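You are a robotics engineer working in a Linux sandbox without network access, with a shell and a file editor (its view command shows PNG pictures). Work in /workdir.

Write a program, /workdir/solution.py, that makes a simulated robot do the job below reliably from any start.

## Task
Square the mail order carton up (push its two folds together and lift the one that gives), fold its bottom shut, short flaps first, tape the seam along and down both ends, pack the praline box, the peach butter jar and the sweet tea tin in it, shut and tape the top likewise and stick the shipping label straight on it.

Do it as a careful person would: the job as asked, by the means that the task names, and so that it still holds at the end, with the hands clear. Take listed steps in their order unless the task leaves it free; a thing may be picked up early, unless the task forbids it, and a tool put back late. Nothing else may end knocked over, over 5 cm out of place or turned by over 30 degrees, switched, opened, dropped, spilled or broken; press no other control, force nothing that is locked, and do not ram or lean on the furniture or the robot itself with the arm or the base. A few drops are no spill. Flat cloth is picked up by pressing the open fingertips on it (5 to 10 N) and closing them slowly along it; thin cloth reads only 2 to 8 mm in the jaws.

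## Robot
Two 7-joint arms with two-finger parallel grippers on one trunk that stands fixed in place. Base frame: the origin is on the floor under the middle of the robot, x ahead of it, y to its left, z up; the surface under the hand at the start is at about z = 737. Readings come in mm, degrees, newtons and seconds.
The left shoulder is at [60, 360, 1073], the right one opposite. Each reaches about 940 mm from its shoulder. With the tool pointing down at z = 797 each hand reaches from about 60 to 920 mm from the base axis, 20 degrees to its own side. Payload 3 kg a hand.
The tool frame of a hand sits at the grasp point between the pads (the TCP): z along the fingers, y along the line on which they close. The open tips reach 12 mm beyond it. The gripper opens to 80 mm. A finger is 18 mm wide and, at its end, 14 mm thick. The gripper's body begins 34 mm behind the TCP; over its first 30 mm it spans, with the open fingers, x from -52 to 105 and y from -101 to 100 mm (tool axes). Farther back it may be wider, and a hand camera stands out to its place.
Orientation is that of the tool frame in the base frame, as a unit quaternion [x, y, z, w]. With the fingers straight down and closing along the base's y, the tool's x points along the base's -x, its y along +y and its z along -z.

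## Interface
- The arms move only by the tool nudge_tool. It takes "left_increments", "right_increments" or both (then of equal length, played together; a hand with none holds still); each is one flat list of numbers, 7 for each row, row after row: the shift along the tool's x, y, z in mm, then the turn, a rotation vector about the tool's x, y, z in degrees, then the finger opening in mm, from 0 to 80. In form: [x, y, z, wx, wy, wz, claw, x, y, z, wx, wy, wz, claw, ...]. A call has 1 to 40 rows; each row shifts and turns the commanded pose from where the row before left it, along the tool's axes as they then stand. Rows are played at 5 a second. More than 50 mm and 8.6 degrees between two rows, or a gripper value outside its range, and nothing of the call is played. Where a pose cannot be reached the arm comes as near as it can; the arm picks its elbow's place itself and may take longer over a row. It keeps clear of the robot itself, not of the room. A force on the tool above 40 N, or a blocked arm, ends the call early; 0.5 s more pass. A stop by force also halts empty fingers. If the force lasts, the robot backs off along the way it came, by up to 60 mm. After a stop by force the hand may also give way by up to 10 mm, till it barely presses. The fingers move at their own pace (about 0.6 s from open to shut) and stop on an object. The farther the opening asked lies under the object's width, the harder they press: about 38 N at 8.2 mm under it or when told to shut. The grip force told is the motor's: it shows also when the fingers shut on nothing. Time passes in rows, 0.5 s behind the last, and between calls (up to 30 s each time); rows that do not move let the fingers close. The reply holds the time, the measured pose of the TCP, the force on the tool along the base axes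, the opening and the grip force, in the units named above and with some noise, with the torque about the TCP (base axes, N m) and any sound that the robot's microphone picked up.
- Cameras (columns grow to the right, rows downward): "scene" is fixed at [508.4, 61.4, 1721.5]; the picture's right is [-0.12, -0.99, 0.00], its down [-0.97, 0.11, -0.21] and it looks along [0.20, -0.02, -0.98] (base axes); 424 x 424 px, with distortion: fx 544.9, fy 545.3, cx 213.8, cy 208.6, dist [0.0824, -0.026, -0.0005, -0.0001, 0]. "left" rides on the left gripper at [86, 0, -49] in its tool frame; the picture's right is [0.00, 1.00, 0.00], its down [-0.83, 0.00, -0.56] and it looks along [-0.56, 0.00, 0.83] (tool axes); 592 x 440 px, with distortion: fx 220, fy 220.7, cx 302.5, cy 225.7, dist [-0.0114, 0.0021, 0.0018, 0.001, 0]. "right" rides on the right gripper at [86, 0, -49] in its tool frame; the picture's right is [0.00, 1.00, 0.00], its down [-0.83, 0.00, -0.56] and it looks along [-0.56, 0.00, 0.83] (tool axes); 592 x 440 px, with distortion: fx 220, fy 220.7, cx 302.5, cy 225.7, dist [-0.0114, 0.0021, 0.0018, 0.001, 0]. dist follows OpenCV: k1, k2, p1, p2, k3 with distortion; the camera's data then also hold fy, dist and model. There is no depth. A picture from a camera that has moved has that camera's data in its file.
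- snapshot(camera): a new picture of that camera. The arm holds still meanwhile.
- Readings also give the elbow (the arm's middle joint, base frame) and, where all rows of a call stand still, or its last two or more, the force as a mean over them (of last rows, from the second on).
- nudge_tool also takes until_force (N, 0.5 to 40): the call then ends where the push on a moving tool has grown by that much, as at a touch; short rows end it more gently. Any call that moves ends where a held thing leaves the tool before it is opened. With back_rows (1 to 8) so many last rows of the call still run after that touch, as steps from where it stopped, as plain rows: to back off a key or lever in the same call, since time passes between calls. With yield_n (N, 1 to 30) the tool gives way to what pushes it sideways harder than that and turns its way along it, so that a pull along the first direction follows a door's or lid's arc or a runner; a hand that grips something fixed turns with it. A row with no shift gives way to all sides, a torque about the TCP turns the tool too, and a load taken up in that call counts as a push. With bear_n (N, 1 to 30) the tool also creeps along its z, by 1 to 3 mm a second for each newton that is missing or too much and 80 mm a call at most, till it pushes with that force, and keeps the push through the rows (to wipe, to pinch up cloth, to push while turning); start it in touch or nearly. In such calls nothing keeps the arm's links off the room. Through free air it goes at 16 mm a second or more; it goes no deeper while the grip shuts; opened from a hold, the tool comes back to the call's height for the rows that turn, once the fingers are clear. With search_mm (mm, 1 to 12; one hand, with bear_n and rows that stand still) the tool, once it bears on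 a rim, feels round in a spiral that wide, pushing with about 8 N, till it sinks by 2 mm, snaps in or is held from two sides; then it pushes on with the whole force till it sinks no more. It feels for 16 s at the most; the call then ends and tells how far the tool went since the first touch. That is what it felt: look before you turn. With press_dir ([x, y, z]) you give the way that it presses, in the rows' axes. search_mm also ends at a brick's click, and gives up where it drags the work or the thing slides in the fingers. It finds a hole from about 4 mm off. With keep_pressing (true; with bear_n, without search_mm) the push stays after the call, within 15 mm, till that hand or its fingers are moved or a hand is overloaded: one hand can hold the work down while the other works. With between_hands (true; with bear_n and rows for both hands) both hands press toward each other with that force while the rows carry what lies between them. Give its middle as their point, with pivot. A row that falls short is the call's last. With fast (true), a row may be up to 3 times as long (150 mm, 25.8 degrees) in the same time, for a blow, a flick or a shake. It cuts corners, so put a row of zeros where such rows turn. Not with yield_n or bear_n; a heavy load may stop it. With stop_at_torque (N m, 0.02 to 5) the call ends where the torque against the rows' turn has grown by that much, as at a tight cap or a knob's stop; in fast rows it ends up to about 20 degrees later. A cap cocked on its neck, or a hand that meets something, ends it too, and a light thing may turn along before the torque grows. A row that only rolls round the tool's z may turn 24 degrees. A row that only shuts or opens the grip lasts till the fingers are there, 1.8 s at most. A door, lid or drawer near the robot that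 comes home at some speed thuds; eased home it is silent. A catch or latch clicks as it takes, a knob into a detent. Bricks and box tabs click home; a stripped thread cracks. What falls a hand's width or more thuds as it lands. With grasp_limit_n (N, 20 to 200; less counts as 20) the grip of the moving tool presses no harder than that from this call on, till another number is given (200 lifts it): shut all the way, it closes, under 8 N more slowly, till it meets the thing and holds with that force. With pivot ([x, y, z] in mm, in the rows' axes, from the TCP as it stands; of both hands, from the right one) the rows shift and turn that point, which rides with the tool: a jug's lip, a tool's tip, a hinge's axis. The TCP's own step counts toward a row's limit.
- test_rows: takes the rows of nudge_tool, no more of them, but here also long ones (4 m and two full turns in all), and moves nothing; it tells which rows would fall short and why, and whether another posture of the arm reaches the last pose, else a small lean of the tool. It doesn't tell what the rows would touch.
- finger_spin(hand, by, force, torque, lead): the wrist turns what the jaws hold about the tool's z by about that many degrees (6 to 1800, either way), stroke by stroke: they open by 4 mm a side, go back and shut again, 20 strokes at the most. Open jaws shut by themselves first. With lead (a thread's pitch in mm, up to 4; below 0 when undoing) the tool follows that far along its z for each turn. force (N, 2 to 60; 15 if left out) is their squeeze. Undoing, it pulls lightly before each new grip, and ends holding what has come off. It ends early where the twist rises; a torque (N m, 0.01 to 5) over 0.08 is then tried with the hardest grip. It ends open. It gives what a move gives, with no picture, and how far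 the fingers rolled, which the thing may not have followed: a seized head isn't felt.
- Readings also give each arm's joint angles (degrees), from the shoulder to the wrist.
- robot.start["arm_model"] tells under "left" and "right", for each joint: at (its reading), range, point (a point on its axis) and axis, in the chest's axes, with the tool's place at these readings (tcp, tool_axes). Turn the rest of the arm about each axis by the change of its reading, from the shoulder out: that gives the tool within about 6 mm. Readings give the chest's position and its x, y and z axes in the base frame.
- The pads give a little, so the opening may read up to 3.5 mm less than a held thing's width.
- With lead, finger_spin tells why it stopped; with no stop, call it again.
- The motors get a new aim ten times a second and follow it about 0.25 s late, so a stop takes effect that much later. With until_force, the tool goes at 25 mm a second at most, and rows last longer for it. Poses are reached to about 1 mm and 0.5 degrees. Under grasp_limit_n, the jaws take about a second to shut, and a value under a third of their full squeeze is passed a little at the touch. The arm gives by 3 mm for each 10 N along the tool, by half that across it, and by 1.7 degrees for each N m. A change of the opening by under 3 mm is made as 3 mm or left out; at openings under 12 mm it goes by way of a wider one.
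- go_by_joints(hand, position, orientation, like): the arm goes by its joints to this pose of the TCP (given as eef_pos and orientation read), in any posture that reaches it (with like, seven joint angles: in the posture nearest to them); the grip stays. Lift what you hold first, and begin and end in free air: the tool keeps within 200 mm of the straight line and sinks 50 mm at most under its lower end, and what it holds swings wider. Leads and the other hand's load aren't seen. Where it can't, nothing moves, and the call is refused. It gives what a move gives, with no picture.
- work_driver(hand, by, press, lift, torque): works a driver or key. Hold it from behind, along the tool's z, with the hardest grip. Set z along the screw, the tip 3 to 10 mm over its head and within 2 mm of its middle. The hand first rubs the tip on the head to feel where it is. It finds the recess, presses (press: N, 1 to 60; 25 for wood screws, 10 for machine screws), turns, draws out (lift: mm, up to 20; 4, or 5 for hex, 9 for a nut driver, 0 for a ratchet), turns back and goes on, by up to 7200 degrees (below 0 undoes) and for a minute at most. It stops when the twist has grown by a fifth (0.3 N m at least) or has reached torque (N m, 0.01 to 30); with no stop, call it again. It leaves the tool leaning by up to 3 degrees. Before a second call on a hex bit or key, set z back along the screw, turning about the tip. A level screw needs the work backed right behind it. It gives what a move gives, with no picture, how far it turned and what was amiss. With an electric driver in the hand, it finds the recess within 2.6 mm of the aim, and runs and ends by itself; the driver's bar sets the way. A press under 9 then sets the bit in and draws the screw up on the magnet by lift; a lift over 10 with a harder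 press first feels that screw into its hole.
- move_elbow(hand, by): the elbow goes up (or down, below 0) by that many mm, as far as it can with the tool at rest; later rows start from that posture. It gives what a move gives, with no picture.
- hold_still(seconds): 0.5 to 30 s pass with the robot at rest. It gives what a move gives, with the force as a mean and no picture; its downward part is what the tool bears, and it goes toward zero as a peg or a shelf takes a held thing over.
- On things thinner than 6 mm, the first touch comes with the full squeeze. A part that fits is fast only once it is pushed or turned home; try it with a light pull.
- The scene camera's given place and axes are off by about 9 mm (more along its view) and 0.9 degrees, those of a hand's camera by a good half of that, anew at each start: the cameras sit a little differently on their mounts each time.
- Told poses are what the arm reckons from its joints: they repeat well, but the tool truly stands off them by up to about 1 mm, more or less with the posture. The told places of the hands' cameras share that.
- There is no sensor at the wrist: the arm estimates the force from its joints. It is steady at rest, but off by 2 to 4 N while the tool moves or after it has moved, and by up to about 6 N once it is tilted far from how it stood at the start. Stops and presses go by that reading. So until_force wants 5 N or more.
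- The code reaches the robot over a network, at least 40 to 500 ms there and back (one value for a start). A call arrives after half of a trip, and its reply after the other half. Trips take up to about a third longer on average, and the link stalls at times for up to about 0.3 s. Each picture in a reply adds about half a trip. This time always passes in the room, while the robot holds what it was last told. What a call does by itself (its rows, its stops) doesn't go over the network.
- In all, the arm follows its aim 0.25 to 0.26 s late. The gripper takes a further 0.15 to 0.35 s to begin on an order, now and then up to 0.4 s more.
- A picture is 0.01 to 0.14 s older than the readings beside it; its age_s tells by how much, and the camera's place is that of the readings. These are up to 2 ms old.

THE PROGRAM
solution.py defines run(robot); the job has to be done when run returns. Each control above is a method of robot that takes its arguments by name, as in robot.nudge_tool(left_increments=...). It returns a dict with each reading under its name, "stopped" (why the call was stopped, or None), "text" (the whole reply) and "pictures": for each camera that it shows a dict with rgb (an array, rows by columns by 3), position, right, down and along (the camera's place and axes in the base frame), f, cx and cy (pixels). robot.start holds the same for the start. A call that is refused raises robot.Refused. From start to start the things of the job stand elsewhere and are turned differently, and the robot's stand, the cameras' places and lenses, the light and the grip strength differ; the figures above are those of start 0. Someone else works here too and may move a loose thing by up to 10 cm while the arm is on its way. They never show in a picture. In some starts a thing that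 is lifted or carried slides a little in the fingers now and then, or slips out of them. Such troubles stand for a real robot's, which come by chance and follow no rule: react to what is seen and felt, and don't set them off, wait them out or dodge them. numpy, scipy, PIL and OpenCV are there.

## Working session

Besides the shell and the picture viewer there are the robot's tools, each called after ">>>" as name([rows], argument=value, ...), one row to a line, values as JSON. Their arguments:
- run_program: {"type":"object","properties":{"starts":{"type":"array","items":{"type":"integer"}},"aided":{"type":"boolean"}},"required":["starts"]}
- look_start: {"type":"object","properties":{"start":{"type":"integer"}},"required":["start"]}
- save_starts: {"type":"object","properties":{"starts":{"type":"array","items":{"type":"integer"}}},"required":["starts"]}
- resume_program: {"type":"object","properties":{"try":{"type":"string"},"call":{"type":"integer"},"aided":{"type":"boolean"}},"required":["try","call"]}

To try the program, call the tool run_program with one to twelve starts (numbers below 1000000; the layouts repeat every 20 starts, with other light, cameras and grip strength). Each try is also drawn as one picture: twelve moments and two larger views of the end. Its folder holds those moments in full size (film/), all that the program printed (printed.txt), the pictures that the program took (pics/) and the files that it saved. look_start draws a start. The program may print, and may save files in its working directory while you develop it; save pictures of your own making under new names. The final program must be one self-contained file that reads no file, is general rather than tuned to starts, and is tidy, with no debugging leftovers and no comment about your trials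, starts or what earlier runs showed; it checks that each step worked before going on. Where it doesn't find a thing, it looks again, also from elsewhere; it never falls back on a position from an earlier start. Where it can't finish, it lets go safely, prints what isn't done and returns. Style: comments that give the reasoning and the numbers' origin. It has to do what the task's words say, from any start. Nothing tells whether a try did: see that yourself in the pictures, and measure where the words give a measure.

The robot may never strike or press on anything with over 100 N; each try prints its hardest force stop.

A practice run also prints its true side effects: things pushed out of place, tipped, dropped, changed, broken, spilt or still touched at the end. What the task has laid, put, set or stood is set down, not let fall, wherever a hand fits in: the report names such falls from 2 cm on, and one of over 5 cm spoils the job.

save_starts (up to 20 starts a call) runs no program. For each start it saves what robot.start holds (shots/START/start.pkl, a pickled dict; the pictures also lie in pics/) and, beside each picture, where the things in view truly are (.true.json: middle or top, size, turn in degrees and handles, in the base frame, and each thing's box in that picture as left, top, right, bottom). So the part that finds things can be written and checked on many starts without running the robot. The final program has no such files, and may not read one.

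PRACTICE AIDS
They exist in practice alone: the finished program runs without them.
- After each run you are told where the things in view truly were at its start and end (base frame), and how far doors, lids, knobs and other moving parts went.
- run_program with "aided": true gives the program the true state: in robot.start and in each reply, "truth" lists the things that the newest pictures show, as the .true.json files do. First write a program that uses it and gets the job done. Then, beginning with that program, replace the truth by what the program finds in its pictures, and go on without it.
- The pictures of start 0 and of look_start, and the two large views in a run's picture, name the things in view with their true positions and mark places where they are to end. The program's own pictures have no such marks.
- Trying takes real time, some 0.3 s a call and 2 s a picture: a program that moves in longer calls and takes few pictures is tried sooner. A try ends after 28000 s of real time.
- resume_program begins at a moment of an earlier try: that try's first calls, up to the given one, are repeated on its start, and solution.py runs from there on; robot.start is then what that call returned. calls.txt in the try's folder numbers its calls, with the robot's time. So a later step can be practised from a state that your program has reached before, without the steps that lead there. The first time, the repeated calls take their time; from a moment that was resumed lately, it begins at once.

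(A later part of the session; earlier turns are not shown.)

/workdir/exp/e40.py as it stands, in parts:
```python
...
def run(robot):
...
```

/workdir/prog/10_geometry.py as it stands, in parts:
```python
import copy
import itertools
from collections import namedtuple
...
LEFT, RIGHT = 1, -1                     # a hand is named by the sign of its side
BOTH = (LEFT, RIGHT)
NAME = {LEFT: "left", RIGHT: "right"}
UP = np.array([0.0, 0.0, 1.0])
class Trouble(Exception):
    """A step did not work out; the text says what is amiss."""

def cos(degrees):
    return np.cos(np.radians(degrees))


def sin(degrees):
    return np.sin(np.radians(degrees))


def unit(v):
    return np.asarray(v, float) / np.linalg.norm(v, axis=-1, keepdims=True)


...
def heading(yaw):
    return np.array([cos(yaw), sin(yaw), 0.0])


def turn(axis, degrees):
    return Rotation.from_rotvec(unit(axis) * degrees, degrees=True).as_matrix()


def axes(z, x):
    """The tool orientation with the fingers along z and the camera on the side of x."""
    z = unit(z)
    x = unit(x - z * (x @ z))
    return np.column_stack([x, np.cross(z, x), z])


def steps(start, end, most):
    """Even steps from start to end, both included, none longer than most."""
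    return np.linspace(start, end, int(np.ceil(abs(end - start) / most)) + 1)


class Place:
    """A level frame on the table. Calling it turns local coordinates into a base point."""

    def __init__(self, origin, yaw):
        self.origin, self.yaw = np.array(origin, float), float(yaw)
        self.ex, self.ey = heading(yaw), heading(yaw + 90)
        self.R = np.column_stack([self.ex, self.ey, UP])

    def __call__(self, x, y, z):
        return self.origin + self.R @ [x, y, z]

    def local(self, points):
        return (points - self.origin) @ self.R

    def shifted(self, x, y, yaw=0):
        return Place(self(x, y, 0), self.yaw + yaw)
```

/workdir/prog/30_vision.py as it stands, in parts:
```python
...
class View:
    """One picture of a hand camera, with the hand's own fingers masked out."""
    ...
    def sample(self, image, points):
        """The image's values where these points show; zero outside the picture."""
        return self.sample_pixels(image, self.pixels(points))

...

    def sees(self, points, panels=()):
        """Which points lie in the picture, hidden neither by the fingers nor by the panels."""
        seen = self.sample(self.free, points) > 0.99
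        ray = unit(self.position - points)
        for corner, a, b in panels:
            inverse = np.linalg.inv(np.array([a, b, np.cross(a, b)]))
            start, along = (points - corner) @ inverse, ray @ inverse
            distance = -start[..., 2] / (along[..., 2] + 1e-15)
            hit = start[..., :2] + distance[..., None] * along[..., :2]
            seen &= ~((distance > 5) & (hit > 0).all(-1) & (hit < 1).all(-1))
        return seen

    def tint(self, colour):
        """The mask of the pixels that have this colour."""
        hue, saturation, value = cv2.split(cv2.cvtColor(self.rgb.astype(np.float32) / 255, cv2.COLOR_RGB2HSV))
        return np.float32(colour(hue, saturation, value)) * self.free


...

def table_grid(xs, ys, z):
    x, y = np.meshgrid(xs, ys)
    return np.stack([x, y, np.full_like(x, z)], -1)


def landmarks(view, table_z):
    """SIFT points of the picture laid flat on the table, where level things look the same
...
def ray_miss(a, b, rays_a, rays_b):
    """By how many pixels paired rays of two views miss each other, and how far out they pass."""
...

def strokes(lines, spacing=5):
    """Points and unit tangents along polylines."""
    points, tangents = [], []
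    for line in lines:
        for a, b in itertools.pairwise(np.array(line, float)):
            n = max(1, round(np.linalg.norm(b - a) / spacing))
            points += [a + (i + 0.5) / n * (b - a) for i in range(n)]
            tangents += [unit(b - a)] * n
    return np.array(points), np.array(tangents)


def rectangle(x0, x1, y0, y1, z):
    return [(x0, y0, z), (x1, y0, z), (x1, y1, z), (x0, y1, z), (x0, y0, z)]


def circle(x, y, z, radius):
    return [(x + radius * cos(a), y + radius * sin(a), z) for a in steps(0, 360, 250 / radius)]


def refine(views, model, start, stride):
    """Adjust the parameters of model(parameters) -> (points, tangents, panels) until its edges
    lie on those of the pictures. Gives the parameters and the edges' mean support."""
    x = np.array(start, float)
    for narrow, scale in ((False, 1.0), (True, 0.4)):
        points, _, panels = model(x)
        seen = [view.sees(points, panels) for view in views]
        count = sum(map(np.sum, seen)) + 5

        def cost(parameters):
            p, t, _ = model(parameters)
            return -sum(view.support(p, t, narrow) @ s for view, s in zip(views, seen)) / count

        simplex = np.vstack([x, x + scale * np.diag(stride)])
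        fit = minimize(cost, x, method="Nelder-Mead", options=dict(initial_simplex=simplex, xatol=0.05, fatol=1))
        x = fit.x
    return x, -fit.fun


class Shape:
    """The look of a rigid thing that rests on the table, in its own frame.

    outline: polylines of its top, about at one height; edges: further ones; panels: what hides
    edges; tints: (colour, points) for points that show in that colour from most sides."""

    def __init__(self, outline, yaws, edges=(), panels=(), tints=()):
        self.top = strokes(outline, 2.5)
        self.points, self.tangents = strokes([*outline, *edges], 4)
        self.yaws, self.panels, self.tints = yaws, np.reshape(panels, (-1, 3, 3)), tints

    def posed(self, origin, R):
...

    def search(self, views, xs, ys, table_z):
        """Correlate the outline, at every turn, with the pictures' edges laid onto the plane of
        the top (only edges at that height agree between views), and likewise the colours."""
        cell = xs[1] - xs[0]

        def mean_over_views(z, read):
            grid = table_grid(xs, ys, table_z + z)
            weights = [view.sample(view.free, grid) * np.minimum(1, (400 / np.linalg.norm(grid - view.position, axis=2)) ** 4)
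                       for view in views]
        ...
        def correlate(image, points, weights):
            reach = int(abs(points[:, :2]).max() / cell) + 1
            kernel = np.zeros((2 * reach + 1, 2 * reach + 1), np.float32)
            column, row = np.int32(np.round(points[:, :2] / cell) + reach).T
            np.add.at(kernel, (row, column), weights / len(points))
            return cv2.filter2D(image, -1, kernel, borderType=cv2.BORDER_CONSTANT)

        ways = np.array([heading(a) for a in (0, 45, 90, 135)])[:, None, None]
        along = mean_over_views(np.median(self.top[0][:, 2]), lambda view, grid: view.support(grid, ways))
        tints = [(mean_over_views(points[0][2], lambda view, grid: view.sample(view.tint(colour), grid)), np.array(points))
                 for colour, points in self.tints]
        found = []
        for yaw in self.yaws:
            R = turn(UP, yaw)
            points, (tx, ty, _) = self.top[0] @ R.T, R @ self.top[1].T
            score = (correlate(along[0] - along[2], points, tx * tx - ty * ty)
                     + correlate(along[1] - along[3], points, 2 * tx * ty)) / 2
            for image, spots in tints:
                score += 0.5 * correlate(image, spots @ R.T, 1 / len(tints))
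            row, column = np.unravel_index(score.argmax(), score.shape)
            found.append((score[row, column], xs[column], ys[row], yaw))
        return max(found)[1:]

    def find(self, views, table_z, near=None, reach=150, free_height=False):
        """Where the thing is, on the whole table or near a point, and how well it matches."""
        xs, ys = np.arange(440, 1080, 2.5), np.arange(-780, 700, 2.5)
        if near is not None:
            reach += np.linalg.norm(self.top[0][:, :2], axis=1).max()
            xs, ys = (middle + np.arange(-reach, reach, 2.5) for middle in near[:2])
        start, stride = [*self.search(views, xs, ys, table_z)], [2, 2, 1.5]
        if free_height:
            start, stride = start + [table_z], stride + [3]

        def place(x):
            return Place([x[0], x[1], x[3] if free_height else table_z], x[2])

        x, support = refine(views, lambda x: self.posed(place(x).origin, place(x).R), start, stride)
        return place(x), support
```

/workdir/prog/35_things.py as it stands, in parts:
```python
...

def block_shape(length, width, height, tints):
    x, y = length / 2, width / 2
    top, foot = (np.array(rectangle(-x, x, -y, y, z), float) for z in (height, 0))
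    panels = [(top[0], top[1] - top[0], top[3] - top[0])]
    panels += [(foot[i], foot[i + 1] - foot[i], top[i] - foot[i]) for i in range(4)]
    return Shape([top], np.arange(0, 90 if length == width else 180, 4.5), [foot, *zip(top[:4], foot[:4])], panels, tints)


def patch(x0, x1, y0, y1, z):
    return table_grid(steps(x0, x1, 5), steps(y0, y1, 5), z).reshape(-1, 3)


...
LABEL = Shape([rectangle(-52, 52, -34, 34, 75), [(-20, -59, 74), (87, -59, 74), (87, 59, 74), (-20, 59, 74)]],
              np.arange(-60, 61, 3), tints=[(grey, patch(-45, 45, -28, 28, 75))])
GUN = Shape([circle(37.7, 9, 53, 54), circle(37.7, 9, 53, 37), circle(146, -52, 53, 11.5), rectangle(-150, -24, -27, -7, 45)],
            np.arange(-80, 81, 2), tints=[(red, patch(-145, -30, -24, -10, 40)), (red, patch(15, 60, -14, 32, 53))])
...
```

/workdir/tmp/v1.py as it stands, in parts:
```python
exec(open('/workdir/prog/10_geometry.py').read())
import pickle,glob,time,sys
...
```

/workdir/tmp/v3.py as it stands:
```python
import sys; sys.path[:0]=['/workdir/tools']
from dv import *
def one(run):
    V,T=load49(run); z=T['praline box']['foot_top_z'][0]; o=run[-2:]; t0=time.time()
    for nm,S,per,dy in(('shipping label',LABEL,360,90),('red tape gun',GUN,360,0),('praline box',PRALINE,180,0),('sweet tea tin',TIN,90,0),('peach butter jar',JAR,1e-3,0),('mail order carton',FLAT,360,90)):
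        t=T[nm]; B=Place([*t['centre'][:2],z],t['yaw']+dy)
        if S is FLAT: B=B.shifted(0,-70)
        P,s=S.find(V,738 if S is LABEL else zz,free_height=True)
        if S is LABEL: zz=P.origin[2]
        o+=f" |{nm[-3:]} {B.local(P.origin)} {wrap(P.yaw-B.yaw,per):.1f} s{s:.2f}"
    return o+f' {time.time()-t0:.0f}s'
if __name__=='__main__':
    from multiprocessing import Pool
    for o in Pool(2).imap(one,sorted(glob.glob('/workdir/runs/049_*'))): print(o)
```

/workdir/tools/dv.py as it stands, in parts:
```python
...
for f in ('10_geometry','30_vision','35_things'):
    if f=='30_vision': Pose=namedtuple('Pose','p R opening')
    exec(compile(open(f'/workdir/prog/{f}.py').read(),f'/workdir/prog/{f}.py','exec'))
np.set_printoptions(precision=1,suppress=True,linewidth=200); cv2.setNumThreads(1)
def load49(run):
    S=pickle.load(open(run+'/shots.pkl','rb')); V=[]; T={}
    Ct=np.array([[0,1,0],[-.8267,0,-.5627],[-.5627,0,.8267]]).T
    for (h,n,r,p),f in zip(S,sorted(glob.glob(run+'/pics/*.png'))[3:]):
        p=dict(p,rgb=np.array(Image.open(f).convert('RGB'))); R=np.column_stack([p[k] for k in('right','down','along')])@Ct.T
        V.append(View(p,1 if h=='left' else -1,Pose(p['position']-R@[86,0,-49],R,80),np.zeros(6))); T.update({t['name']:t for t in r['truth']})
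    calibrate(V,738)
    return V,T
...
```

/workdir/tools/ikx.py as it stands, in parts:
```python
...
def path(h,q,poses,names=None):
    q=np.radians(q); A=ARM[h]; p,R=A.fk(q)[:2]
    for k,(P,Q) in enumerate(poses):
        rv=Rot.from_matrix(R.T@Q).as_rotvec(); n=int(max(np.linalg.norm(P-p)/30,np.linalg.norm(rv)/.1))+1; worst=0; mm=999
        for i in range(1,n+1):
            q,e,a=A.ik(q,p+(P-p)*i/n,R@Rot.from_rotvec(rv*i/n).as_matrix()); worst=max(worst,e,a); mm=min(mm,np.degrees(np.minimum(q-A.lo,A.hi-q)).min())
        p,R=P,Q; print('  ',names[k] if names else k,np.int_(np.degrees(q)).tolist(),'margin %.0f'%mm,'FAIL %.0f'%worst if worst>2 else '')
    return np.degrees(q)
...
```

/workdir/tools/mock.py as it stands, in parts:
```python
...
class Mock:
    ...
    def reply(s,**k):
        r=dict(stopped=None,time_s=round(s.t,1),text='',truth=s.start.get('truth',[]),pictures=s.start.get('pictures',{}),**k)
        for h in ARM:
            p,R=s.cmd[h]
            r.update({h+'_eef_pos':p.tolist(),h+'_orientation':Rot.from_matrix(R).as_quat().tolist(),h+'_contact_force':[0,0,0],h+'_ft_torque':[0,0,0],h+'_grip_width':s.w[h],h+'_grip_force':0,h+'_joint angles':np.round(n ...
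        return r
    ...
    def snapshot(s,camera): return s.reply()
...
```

```bash
cd /workdir; python - <<'EOF'
s=open('prog/10_geometry.py').read()
s=s.replace('''def cos(degrees)''','''class Slipped(Trouble):
    """A held thing has left the fingers."""


def cos(degrees)''',1)
s=s.replace('''class Place:''','''class Pose(namedtuple("Pose", "p R opening", defaults=[None])):
    """A TCP position and orientation, with the finger opening (None leaves it as it is)."""

    def moved(self, shift):
        return self._replace(p=self.p + shift)

    def raised(self, height):
        return self.moved(height * UP)

    def backed(self, distance):
        return self.moved(-distance * self.R[:, 2])

    def opened(self, opening):
        return self._replace(opening=opening)


class Place:''',1)
s+='''
    def pose(self, local):
        return Pose(self(*local.p), self.R @ local.R, local.opening)


class Block(namedtuple("Block", "centre R half")):
    """A cuboid: an obstacle for the hands and for the line of sight."""

    def posed(self, origin, R):
        return Block(origin + R @ self.centre, R @ self.R, self.half)

    def gap(self, points):
        """The least distance of the points from the block; negative if one is inside."""
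        beyond = abs((points - self.centre) @ self.R) - self.half
        return (np.linalg.norm(np.maximum(beyond, 0), axis=-1) + np.minimum(beyond.max(-1), 0)).min(-1)

    def hides(self, points, eye):
        start, ray = (points - self.centre) @ self.R, (eye - points) @ self.R + 1e-9
        a, b = ((s * (self.half - 0.3) - start) / ray for s in BOTH)    # its own edges stay visible
        return np.maximum(np.minimum(a, b).max(-1), 0) < np.maximum(a, b).min(-1)

    def edges(self):
        corners = np.array(list(itertools.product(BOTH, repeat=3)))
        return [self.centre + np.array(pair) * self.half @ self.R.T
                for pair in itertools.combinations(corners, 2) if np.sum(pair[0] != pair[1]) == 1]

    def skin(self):
        """Points on its surface, about 12 mm apart."""
        grid = np.array(list(itertools.product(*(steps(-1, 1, 12 / h) for h in self.half))))
        return self.centre + grid[abs(grid).max(1) == 1] * self.half @ self.R.T


def block(xs, ys, zs):
    low, high = np.sort(np.array([xs, ys, zs], float)).T
    return Block((low + high) / 2, np.eye(3), (high - low) / 2)
'''
s=s.replace('import copy\n','')
open('prog/10_geometry.py','w').write(s)

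s=open('prog/30_vision.py').read()
a=s.index('    def sees('); b=s.index('    def tint(')
s=s[:a]+'''    def sees(self, points, blocks=()):
        """Which points lie in the picture, hidden neither by the fingers nor by the blocks."""
        seen = self.sample(self.free, points) > 0.99
        for solid in blocks:
            seen &= ~solid.hides(points, self.position)
        return seen

'''+s[b:]
s=s.replace('''def table_grid''','''def wood(h, s, v):
    return (h > 22) & (h < 48) & (s > 0.15) & (v > 0.4)


def table_grid''',1)
a=s.index('def strokes('); b=s.index('def rectangle(')
s=s[:a]+'''class Figure(namedtuple("Figure", "points tangents blocks")):
    """Points along the edges of a thing, the edges' directions, and the blocks that hide them."""

    def posed(self, origin, R):
        return Figure(origin + self.points @ R.T, self.tangents @ R.T, [b.posed(origin, R) for b in self.blocks])


def figure(lines, blocks=(), spacing=4):
    points, tangents = [], []
    for line in lines:
        for a, b in itertools.pairwise(np.array(line, float)):
            n = max(1, round(np.linalg.norm(b - a) / spacing))
            points += [a + (i + 0.5) / n * (b - a) for i in range(n)]
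            tangents += [unit(b - a)] * n
    return Figure(np.array(points), np.array(tangents), list(blocks))


def joined(parts):
    points, tangents, blocks = zip(*parts)
    return Figure(np.vstack(points), np.vstack(tangents), sum(blocks, []))


'''+s[b:]
s=s.replace('''model(parameters) -> (points, tangents, panels) until its edges
    lie on those of the pictures. Gives''','''model(parameters) -> Figure until its edges lie on those of
    the pictures. Gives''').replace('points, _, panels = model(x)','points, _, blocks = model(x)').replace('view.sees(points, panels)','view.sees(points, blocks)')
a=s.index('    outline: polylines'); b=s.index('    def search(')
s=s[:a]+'''    outline: polylines of its top, about at one height; whole: the figure with all its edges;
    tints: (colour, points) for points that show in that colour from most sides."""

    def __init__(self, outline, yaws, tints=(), whole=None):
        self.top, self.whole = figure(outline, spacing=2.5), whole or figure(outline)
        self.yaws, self.tints = yaws, tints

'''+s[b:]
s=s.replace('self.top[0]','self.top.points').replace('self.top[1]','self.top.tangents').replace('self.posed(place','self.whole.posed(place')
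open('prog/30_vision.py','w').write(s)
s=open('tools/dv.py').read()
s=s.replace("    if f=='30_vision': Pose=namedtuple('Pose','p R opening')\n","")
open('tools/dv.py','w').write(s)
s=open('prog/35_things.py').read()
a=s.index('def block_shape'); b=s.index('def patch')
s=s[:a]+'''def block_shape(length, width, height, tints):
    x, y = length / 2, width / 2
    body = block((-x, x), (-y, y), (0, height))
    return Shape([rectangle(-x, x, -y, y, height)], np.arange(0, 90 if length == width else 180, 4.5),
                 tints, figure(body.edges(), [body]))


'''+s[b:]
s+='''EDGE = Shape([[(0, -300, 0), (0, 300, 0)]], np.arange(-16, 16.1, 0.8),
             [(wood, patch(8, 18, -300, 300, 0)), (lambda *hsv: ~wood(*hsv), patch(-25, -15, -300, 300, 0))])
'''
open('prog/35_things.py','w').write(s)
EOF
cat > tmp/v4.py <<'EOF'
import sys; sys.path[:0]=['/workdir/tools']
from dv import *
def one(run):
    V,T=load49(run); z=np.mean([S.find(V,738,near=T[n]['centre'],reach=20,free_height=True)[0].origin[2] for S,n in((LABEL,'shipping label'),(GUN,'red tape gun'))])
    E,s=EDGE.find(V,z); o=f"{run[-2:]} edge {E.origin} {E.yaw:.1f} s{s:.2f}"
    t=T['sweet tea tin']
    def m(x):
        b=block((-x[3],x[3]),(-x[3],x[3]),(0,x[6])); l=block((-x[4],x[4]),(-x[4],x[4]),(x[6],x[5])); P=Place([x[0],x[1],z],x[2])
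        E=np.array([e for e in b.edges() if e[:,2].min()<1]+l.edges()); w=np.linspace(.15,.85,8)[:,None,None]
        return Figure((E[:,0]*w+E[:,1]*(1-w)).reshape(-1,3),np.tile(unit(E[:,1]-E[:,0]),(8,1)),[b,l]).posed(P.origin,P.R)
    x,s=refine(V[::2],m,[*t['centre'][:2],t['yaw'],24,25,66,56],[1]*7); o+=f' tin {x[3:]} {s:.2f}'
    G,s=GUN.find(V,z,near=T['red tape gun']['centre'],reach=20)
    for c in((146,-52,53,11.5),(37.7,9,53,54),(37.7,9,53,37)):
        a=np.arange(0,360,10.)
        x,s=refine(V[1::2],lambda x:Figure(np.c_[x[0]+x[3]*cos(a),x[1]+x[3]*sin(a),a*0+x[2]],np.c_[-sin(a),cos(a),a*0],[]).posed(G.origin,G.R),c,[1,1,2,1]); o+=f' {x}'
    # poster plane
    M=[landmarks(v,z) for v in V]; P=[]
    for (a,fa),(b,fb) in itertools.combinations(zip(V,M),2):
        mm=np.array([(x.queryIdx,x.trainIdx) for x,y in cv2.BFMatcher().knnMatch(fa[1],fb[1],k=2) if x.distance<.8*y.distance]).reshape(-1,2).astype(int); i,j=mm.T
        e,l=ray_miss(a,b,fa[0][i],fb[0][j]); da,db=fa[0][i]@a.axes.T,fb[0][j]@b.axes.T; n=np.cross(da,db); la=(np.cross(b.position-a.position,db)*n).sum(1)/(n*n).sum(1)
        P+=list((a.position+la[:,None]*da)[(abs(e)<.7)&(l>100)])
    P=np.array(P); P=P[abs(P[:,1]-T['mail order carton']['centre'][1]+70)<220]; Q=E.local(P); Q=Q[(Q[:,0]>280)&(Q[:,0]<600)&(Q[:,2]>15)&(Q[:,2]<300)]
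    best=max((np.sum(abs(Q[:,0]-f-Q[:,2]*np.tan(np.radians(l)))<3),f,l) for f in range(260,450,2) for l in range(5,40))
    return o+f' poster {best[0]},{best[1:]}'
if __name__=='__main__':
    from multiprocessing import Pool
    for o in Pool(2).imap(one,sorted(glob.glob('/workdir/runs/049_*'))): print(o)
EOF
export OMP_NUM_THREADS=1; python tmp/v4.py
```

```text
20 edge [557.8 -22.  745.2] -4.1 s0.80 tin [23.4 24.1 65.7 57.4] 0.59 [144.  -50.8  53.4  11.8] [37.7  8.9 52.8 54. ] [37.8  8.9 53.  37.7] poster 20,(340, 32)
21 edge [ 544.7 -145.3  743.8] -3.5 s0.83 tin [23.6 24.3 64.9 57.9] 0.58 [142.1 -51.2  54.9  11.7] [37.1  9.1 53.9 53.6] [37.3  9.1 53.9 37.6] poster 15,(414, 34)
22 edge [575.4 229.6 744.2] -3.4 s0.76 tin [23.5 24.8 65.  58.2] 0.60 [142.5 -50.7  54.5  11.8] [37.1  9.2 53.6 53.8] [38.1  8.9 53.1 37. ] poster 6,(310, 8)
23 edge [577.4 -55.5 732.7] 3.2 s0.82 tin [23.7 24.9 65.4 59. ] 0.57 [142.2 -50.8  54.9  11.7] [37.1  9.  53.6 53.7] [36.9  9.  54.  37.6] poster 14,(416, 32)
24 edge [524.7 -52.2 738.9] 4.9 s0.81 tin [23.6 24.5 65.2 57.8] 0.59 [144.3 -51.7  53.6  11.7] [37.8  9.  53.  54.1] [37.7  9.3 53.4 37.5] poster 13,(352, 15)
25 edge [529.8 -96.8 734.6] 1.0 s0.82 tin [23.5 24.7 65.1 59. ] 0.57 [142.5 -50.8  54.4  11.7] [37.5  9.2 53.4 53.7] [37.7  9.2 53.6 37.4] poster 14,(434, 31)
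26 edge [519.7 -53.7 745.5] -5.4 s0.78 tin [24.  24.8 63.8 58.5] 0.58 [142.3 -50.8  54.8  11.9] [36.9  9.2 54.1 53.7] [36.9  9.2 54.2 37.6] poster 6,(448, 37)
27 edge [537.2 -27.  748.3] 6.9 s0.83 tin [23.5 24.7 64.4 58. ] 0.63 [143.6 -51.1  54.2  11.7] [37.7  9.  53.1 54.2] [37.6  9.  53.5 37.6] poster 14,(420, 31)
28 edge [532.2  46.1 741.1] -3.7 s0.77 tin [23.8 24.7 63.7 57.2] 0.53 [142.9 -50.6  55.4  11.8] [37.1  9.6 54.2 54. ] [37.1  9.6 54.3 37.8] poster 19,(362, 32)
29 edge [507.3  15.7 733.6] 1.2 s0.86 tin [23.4 24.5 64.8 57.4] 0.57 [144.6 -51.4  52.6  11.8] [37.6  9.3 53.1 53.9] [37.8  8.5 52.8 36.6] poster 12,(448, 29)
```

```bash
cd /workdir; cat > prog/20_arms.py <<'EOF'


# ======================================================================================
# The arms
# ======================================================================================

TIP = 12                                # the fingertips reach this far beyond the TCP
FINGER_HALF = 8.75                      # half a finger's width at its tip
CAMERA = np.array([86.0, 0.0, -49.0])   # a hand camera's place in its tool frame ...
CAMERA_SLANT = 34.2                     # ... and the angle between its view and the fingers

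# The hand's body in the tool frame: palm, its wider back, wrist, plug, camera and its bracket.
HAND_BODY = np.vstack([part.skin() for part in (
    block((-21, 21), (-101, 101), (-34, -55)), block((-31, 31), (-101, 101), (-55, -110)),
    block((-48, 48), (-48, 48), (-110, -200)), block((-52, -28), (-18, 18), (-48, -88)),
    block((72, 108), (-20, 20), (-44, -80)), block((28, 72), (-15, 15), (-60, -100)))])


def hand_points(pose):
    """Points on the surface of a hand in this pose."""
    half = pose.opening / 2
    fingers = [block((-10, 10), (s * half, s * (half + thickness)), zs).skin()
               for s in BOTH for thickness, zs in ((18, (-5, TIP)), (26, (-34, -5)))]
    return pose.p + np.vstack([HAND_BODY, *fingers]) @ pose.R.T


def tip_at(point, R, opening=0, edge=0):
    """The pose that brings the fingertips to a point: their middle (edge 0), their edge on the
    camera's side (1) or their other edge (-1)."""
    return Pose(point - R @ [edge * FINGER_HALF, 0, TIP], R, opening)


def leaning(place, hand, lean, pitch=0, camera=1):
    """Fingers down, the wrist leaning to the hand's own side (lean) and toward the robot
    (pitch); the camera is on the outer side (1) or on the inner one (-1)."""
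    side = hand * place.ey
    return turn(place.ey, -pitch) @ axes(-UP * cos(lean) - side * sin(lean), camera * side)


def viewpoint(hand, target, azimuth, slant, distance):
    """The pose from which the hand's camera looks at the target. The azimuth of the camera runs
    from straight ahead (0) over the hand's own side to the robot (180); slant is off vertical."""
    out, tilt = heading(hand * azimuth), slant - CAMERA_SLANT
    R = axes(-UP * cos(tilt) - out * sin(tilt), out)
    return Pose(target + distance * (UP * cos(slant) + out * sin(slant)) - R @ CAMERA, R, 80)


class Arms:
    """Moves the hands through absolute poses, and keeps the newest readings."""

    def __init__(self, robot):
        self.robot, self.reply = robot, robot.start
        self.aim = {hand: self.pose(hand).opened(80) for hand in BOTH}     # the commanded poses
        self.mounts = {hand: np.zeros(6) for hand in BOTH}
        self.heard = ""

    def read(self, hand, reading):
        return np.array(self.reply[f"{NAME[hand]}_{reading}"], float)

    def pose(self, hand):
        return Pose(self.read(hand, "eef_pos"), Rotation.from_quat(self.read(hand, "orientation")).as_matrix(),
                    float(self.read(hand, "grip_width")))

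    def call(self, control, **arguments):
        self.reply = getattr(self.robot, control)(**arguments)
        self.heard += str(self.reply.get("heard") or "")

    def resync(self, hands=BOTH):
        """Count further moves from where the hands really are."""
        for hand in hands:
            self.aim[hand] = self.pose(hand).opened(self.aim[hand].opening)

    def rows(self, paths, step, spin):
        """The rows that lead the hands through their paths in step, and the aims they end at."""
        paths = {hand: [path] if isinstance(path, Pose) else path for hand, path in paths.items()}
        rows, aim = {hand: [] for hand in paths}, dict(self.aim)
        for i in range(max(map(len, paths.values()))):
            goals = {hand: path[min(i, len(path) - 1)] for hand, path in paths.items()}
            legs = {hand: (goal.p - aim[hand].p, Rotation.from_matrix(aim[hand].R.T @ goal.R).as_rotvec(degrees=True))
                    for hand, goal in goals.items()}
            n = int(max(max(np.linalg.norm(d) / step, np.linalg.norm(w) / spin) for d, w in legs.values()) - 1e-6) + 1
            for hand, (shift, spun) in legs.items():
                R, opening = aim[hand].R, aim[hand].opening if goals[hand].opening is None else goals[hand].opening
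                for _ in range(n):
                    rows[hand].append([*(shift @ R / n), *(spun / n), opening])
                    R = R @ Rotation.from_rotvec(spun / n, degrees=True).as_matrix()
                aim[hand] = goals[hand].opened(opening)
        return {f"{NAME[hand]}_increments": np.array(r, float) for hand, r in rows.items()}, aim

    def move(self, paths, step=40, spin=8, **options):
        """Lead each hand through its pose or list of poses, by at most step mm and spin degrees
        a row (0.2 s). With until_force, tell whether something was touched."""
        rows, self.aim = self.rows(paths, step, spin)
        self.heard = ""
        for first in range(0, max(map(len, rows.values())), 40):
            self.call("nudge_tool", **{key: r[first:first + 40].ravel().tolist() for key, r in rows.items()}, **options)
            short = [hand for hand in paths if any(key.startswith(f"{NAME[hand]} hand out of reach") for key in self.reply)]
            stopped = self.reply["stopped"]
            if stopped:
                self.resync()                   # a stop drops the commands of both hands
                if "left the tool" in stopped:
                    raise Slipped(stopped)
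                if "until_force" in options:
                    return True
                raise Trouble(stopped)
            if short:
                self.resync(short)
                raise Trouble(f"the {NAME[short[0]]} hand cannot get there")
        return False

    def reaches(self, hand, path):
        rows, _ = self.rows({hand: path}, 1000, 90)
        answer = self.robot.test_rows(**{key: r.ravel().tolist() for key, r in rows.items()})
        return not any("fall short" in key for key in answer)

    def grip(self, hand, opening, **options):
        """Open or shut the fingers; gives the width at which they stop."""
        self.move({hand: [self.aim[hand].opened(opening)] * 3}, **options)
        return self.pose(hand).opening

    def wait(self, seconds):
        self.call("hold_still", seconds=seconds)

    def settle(self, hands):
        """Let free hands come to rest, so that pictures are sharp and aims are true."""
        self.wait(0.5)
        self.resync(hands)

    def mend_posture(self, hand):
        """The elbow wanders off over many moves until joints meet their limits; bring it back."""
        joints = self.read(hand, "joint angles")
        if abs(joints[2] - 5) > 25:
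            aim, like = self.aim[hand], [10, 20, 5, 100, -10, 60, joints[6]]
            try:
                self.call("go_by_joints", hand=NAME[hand], position=aim.p.tolist(), like=[float(q) for q in like],
                          orientation=Rotation.from_matrix(aim.R).as_quat().tolist())
            except self.robot.Refused:
                pass

    def picture(self, hand):
        picture = self.robot.snapshot(camera=NAME[hand])["pictures"][NAME[hand]]
        return View(picture, hand, self.pose(hand), self.mounts[hand])

    def look(self, paths):
        """Bring free hands to their viewpoints and take a picture with each."""
        self.move(paths, 48, 8.4)
        for hand in paths:
            self.mend_posture(hand)
        self.settle(paths)
        return [self.picture(hand) for hand in paths]
EOF
cat > prog/35_things.py <<'EOF'


# ======================================================================================
# The things of the job (sizes as measured in calibrated pictures)
# ======================================================================================

def patch(x0, x1, y0, y1, z):
    return table_grid(steps(x0, x1, 5), steps(y0, y1, 5), z).reshape(-1, 3)


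def standing(length, width, height):
    return block((-length / 2, length / 2), (-width / 2, width / 2), (0, height))


class Thing:
    """Something on the table: how it looks, the room it takes, and where it was last seen."""

    def __init__(self, name, shape, bodies, least_support):
        self.name, self.shape, self.bodies, self.least_support = name, shape, bodies, least_support
        self.size = 2 * bodies[0].half
        self.place = None

    def solids(self, place=None):
        place = place or self.place
        return [body.posed(place.origin, place.R) for body in self.bodies]


def praline_box():
    body = standing(95, 50, 40)
    shape = Shape([rectangle(-47.5, 47.5, -25, 25, 40)], np.arange(0, 180, 4.5),
                  [(green, patch(-40, 40, -18, 18, 35))], figure(body.edges(), [body]))
    return Thing("praline box", shape, [body], 0.35)


def tea_tin():
    can, lid = standing(47.2, 47.2, 58), block((-24.7, 24.7), (-24.7, 24.7), (58, 65))
    shape = Shape([rectangle(-24.7, 24.7, -24.7, 24.7, 65)], np.arange(0, 90, 4.5),
                  [(red, patch(-20, 20, -20, 20, 15)), (gold, patch(-20, 20, -20, 20, 65))],
                  figure(can.edges() + lid.edges(), [can, lid]))
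    return Thing("sweet tea tin", shape, [standing(51, 51, 67)], 0.3)


def butter_jar():
    shape = Shape([circle(0, 0, 65, 21.5)], [0], [(gold, patch(-14, 14, -14, 14, 65))])
    return Thing("peach butter jar", shape, [standing(50, 50, 66)], 0.4)


def tape_gun():
    """It lies on its side: x runs from the handle over the roll to the roller."""
    shape = Shape([circle(37.3, 9.1, 53.6, 53.8), circle(37.3, 9.1, 53.6, 37.5), circle(142.3, -50.8, 54.8, 11.8),
                   rectangle(-150, -24, -27, -7, 45)], np.arange(-90, 91, 2),
                  [(red, patch(-145, -30, -24, -10, 40)), (red, patch(15, 60, -14, 32, 53))])
    return Thing("tape gun", shape, [block((-17, 91), (-45, 63), (0, 58)), block((-153, -17), (-28, -6), (0, 47)),
                                     block((91, 155), (-63, -20), (0, 58))], 0.4)


def label_on_feeder():
    """x runs along the label, from its free end into the feeder."""
    shape = Shape([rectangle(-52, 52, -34, 34, 75), [(-20, -59, 74), (87, -59, 74), (87, 59, 74), (-20, 59, 74)]],
                  np.arange(-75, 76, 3), [(grey, patch(-45, 45, -28, 28, 75))])
    return Thing("shipping label", shape, [block((-29, 90), (-60, 60), (0, 75)), block((-53, -29), (-34, 34), (66, 76))], 0.4)


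# The flat carton: x runs along its folds, away from the robot. The slots between its flaps are
# its clearest marks and count twice.
FLAT_CARTON = Shape([[(-120, 170, 8), (120, 170, 8), (120, 30, 13), (120, -170, 11),
                      (-120, -170, 11), (-120, 30, 13), (-120, 170, 8)]]
                    + 2 * [[(s * 52, y, 12), (s * 120, y, 12)] for s in BOTH for y in (28, 32)], np.arange(-45, 46))

# The table's front edge: wood behind it, none before it.
TABLE_EDGE = Shape([[(0, -300, 0), (0, 300, 0)]], np.arange(-16, 16.1, 0.8),
                   [(wood, patch(8, 18, -300, 300, 0)), (lambda *hsv: ~wood(*hsv), patch(-25, -15, -300, 300, 0))])


# ======================================================================================
# The opened carton. Standing, its x runs along the seam, away from the robot.
# ======================================================================================

HALF_LENGTH, HALF_WIDTH = 102, 71.7     # from its middle to the middle of the board
SKIN = 1.75                             # half the board's thickness
FLAP = 70
BOTTOM_UP, UPRIGHT = 172, 103           # height of the long flaps' hinges in the two stances
NEAR, FAR = "near", "far"               # the short flaps; the long ones are LEFT and RIGHT
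FLAPS = (NEAR, FAR, LEFT, RIGHT)        # their angles: 0 upright, 90 shut, below 0 spread


def board(half_width, height, hinged):
    """A panel that stands on its y axis and faces x; a flap shows no edge at its hinge."""
    rim = [(-half_width, 0), (-half_width, height), (half_width, height), (half_width, 0)]
    lines = [[(x, y, z) for y, z in rim + ([] if hinged else rim[:1])] for x in (-SKIN, SKIN)]
    return figure(lines, [block((-SKIN, SKIN), (-half_width, half_width), (0, height))], 7)


board = functools.cache(board)


def carton_parts(hinge, corner, angles=None):
    """The figures of the four walls and, with angles, of the four upper flaps, about the
    carton's middle. corner is the angle between its walls: 90 when it is square."""
    across = HALF_WIDTH * heading(corner)
    sides = [(s * HALF_LENGTH * heading(0), corner - 90 * s, HALF_WIDTH, hinge - 2 * SKIN) for s in (-1, 1)]
    sides += [(s * across, 90 * s, HALF_LENGTH, hinge) for s in BOTH]
    walls, flaps = [], []
    for i, (middle, facing, half_width, height) in enumerate(sides):
        R = Place(middle, facing).R
        walls.append(board(half_width + SKIN, hinge if angles is None else height, False).posed(middle, R))
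        if angles is not None:
            c, s = cos(angles[i]), sin(angles[i])
            flaps.append(board(half_width - 3, FLAP, True).posed(middle + height * UP, R @ [[c, 0, -s], [0, 1, 0], [s, 0, c]]))
    return walls + flaps


class Flap:
    """Where the fingers have to be to work a flap."""

    # The surface of the two shut fingers, from their tips (they thicken toward the palm).
    FINGERS = np.array([(x * (FINGER_HALF + z / 26), y * (14 + z * 0.26), -z)
                        for z in range(47) for x in steps(-1, 1, 0.25) for y in steps(-1, 1, 0.25)])

    def __init__(self, hinge, out):
        self.hinge, self.out = hinge, out

    def along(self, angle):
        return UP * cos(angle) - self.out * sin(angle)

    def face(self, angle):
        return self.out * cos(angle) + UP * sin(angle)

    def point(self, angle, radius, off=0):
        return self.hinge + radius * self.along(angle) + off * self.face(angle)

    def by_edge(self, angle):
        """The point for fingertips that steer the flap by pressing on its free edge. That pins
        the light carton to the table; 5 mm of overlap make about 10 N."""
        return self.point(angle, FLAP - np.interp(angle, [20, 60], [5, 0]), SKIN)

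    def from_outside(self, angle, R):
        """The pose of shut fingers that lie against the outer face, 17 mm in from the edge."""
        along, face, fingers = self.along(angle), self.face(angle), self.FINGERS @ R.T
        depth = (fingers @ face)[fingers @ along <= 17].min()
        return tip_at(self.point(angle, FLAP - 17, SKIN - depth), R)

    def from_inside(self, angle, down, behind):
        """The point for a finger's leading edge against the inner face, 14 mm past the flap's
        edge. down: the finger's direction; behind: from its leading to its trailing edge."""
        edge, inward = self.point(angle, FLAP, -SKIN), -self.face(angle)
        point = edge + 14 * (down if inward @ down > 0 else -self.along(angle))
        return point + inward * max(0, -inward @ (point + behind - edge))


class Carton(Place):
    """The standing carton as last seen."""

    def __init__(self, place, hinge, angles=(0, 0, 0, 0), corner=90):
        super().__init__(place.origin, place.yaw)
        self.hinge, self.corner, self.angles = hinge, corner, dict(zip(FLAPS, angles))
        self.top = hinge + SKIN

    def flap(self, which, aside=0):
        """A flap, to be worked so far aside of its middle (along the carton's x or y)."""
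        if which in BOTH:
            return Flap(self(aside, which * HALF_WIDTH, self.hinge), which * self.ey)
        s = 1 if which == FAR else -1
        return Flap(self(s * HALF_LENGTH, aside, self.hinge - 2 * SKIN), s * self.ex)

    def fitted(self, views, reach, leeway):
        """The carton as the views show it, sought up to reach mm and, for its flaps, leeway
        degrees from this one, and the support of that fit. Given the carton's place each flap's
        angle can be sought by itself, so a plain grid search is affordable."""
        shifts, yaws = steps(-reach, reach, 4), steps(-reach / 3, reach / 3, 2)
        offsets = np.array([(x, y, 0) for x in shifts for y in shifts])
        angles = [self.angles[which] for which in FLAPS]
        parts = carton_parts(self.hinge, self.corner, angles)

        def votes(part, others):
            """The support for a part at every yaw and offset."""
            points, _, blocks = joined([part, *others]).posed(self.origin, self.R)
            total = np.zeros((len(yaws), len(offsets)))
            for view in views:
                seen = np.flatnonzero(view.sees(points[:len(part.points)], blocks))[::2]
                for i, yaw in enumerate(yaws if len(seen) else ()):
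                    R = turn(UP, self.yaw + yaw)
                    total[i] += (view.support(self.origin + offsets[:, None] + part.points[seen] @ R.T,
                                              part.tangents[seen] @ R.T) - 0.1).sum(1)
            return total

        swings = steps(-leeway, leeway, 4)
        swung = [carton_parts(self.hinge, self.corner, np.add(angles, swing)) for swing in swings]
        flaps = np.array([[votes(other[i], parts[:i] + parts[i + 1:]) for other in swung] for i in range(4, 8)])
        total = votes(joined(parts[:4]), parts[4:]) + flaps.max(1).sum(0)
        i, j = np.unravel_index(total.argmax(), total.shape)
        start = [*(self.origin + offsets[j])[:2], self.yaw + yaws[i], self.corner, *(angles + swings[flaps[:, :, i, j].argmax(1)])]

        def place(x):
            return Place([x[0], x[1], self.origin[2]], x[2])

        x, support = refine(views, lambda x: joined(carton_parts(self.hinge, x[3], x[4:])).posed(place(x).origin, place(x).R),
                            start, [2, 2, 1, 2, 3, 3, 3, 3])
        return Carton(place(x), self.hinge, x[4:], x[3]), support


class Tube(Place):
    """The carton lying on a long wall (about the origin), its open ends along x. angle is how
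    far its short walls have risen: they lean to the right below 90."""

    def __init__(self, place, angle):
        super().__init__(place.origin, place.yaw)
        self.angle = angle

    def figure(self):
        middle = self(-120.5, -HALF_WIDTH * cos(self.angle), SKIN + HALF_WIDTH * sin(self.angle))
        return joined(carton_parts(241, 180 - self.angle)).posed(middle, np.column_stack([self.ey, UP, self.ex]))

    def fitted(self, views):
        """The tube as the views show it, and the support of that fit."""
        offsets = np.array([(x, y, 0) for x in steps(-24, 24, 4) for y in steps(-24, 24, 4)])
        found = []
        for yaw, angle in itertools.product(steps(-8, 8, 2), steps(max(6, self.angle - 24), self.angle + 24, 2)):
            points, tangents, blocks = Tube(self.shifted(0, 0, yaw), angle).figure()
            seen = [np.flatnonzero(view.sees(points, blocks))[::2] for view in views]
            votes = sum((view.support(offsets[:, None] + points[s], tangents[s]) - 0.1).sum(1) for view, s in zip(views, seen))
            found.append((votes.max(), *(self.origin + offsets[votes.argmax()])[:2], self.yaw + yaw, angle))

        def tube(x):
            return Tube(Place([x[0], x[1], self.origin[2]], x[2]), x[3])

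        x, support = refine(views, lambda x: tube(x).figure(), max(found)[1:], [2, 2, 1, 1.5])
        return tube(x), support
EOF
sed -i 's/^import itertools/import functools\nimport itertools/' prog/10_geometry.py
```

```text
(no output)
```

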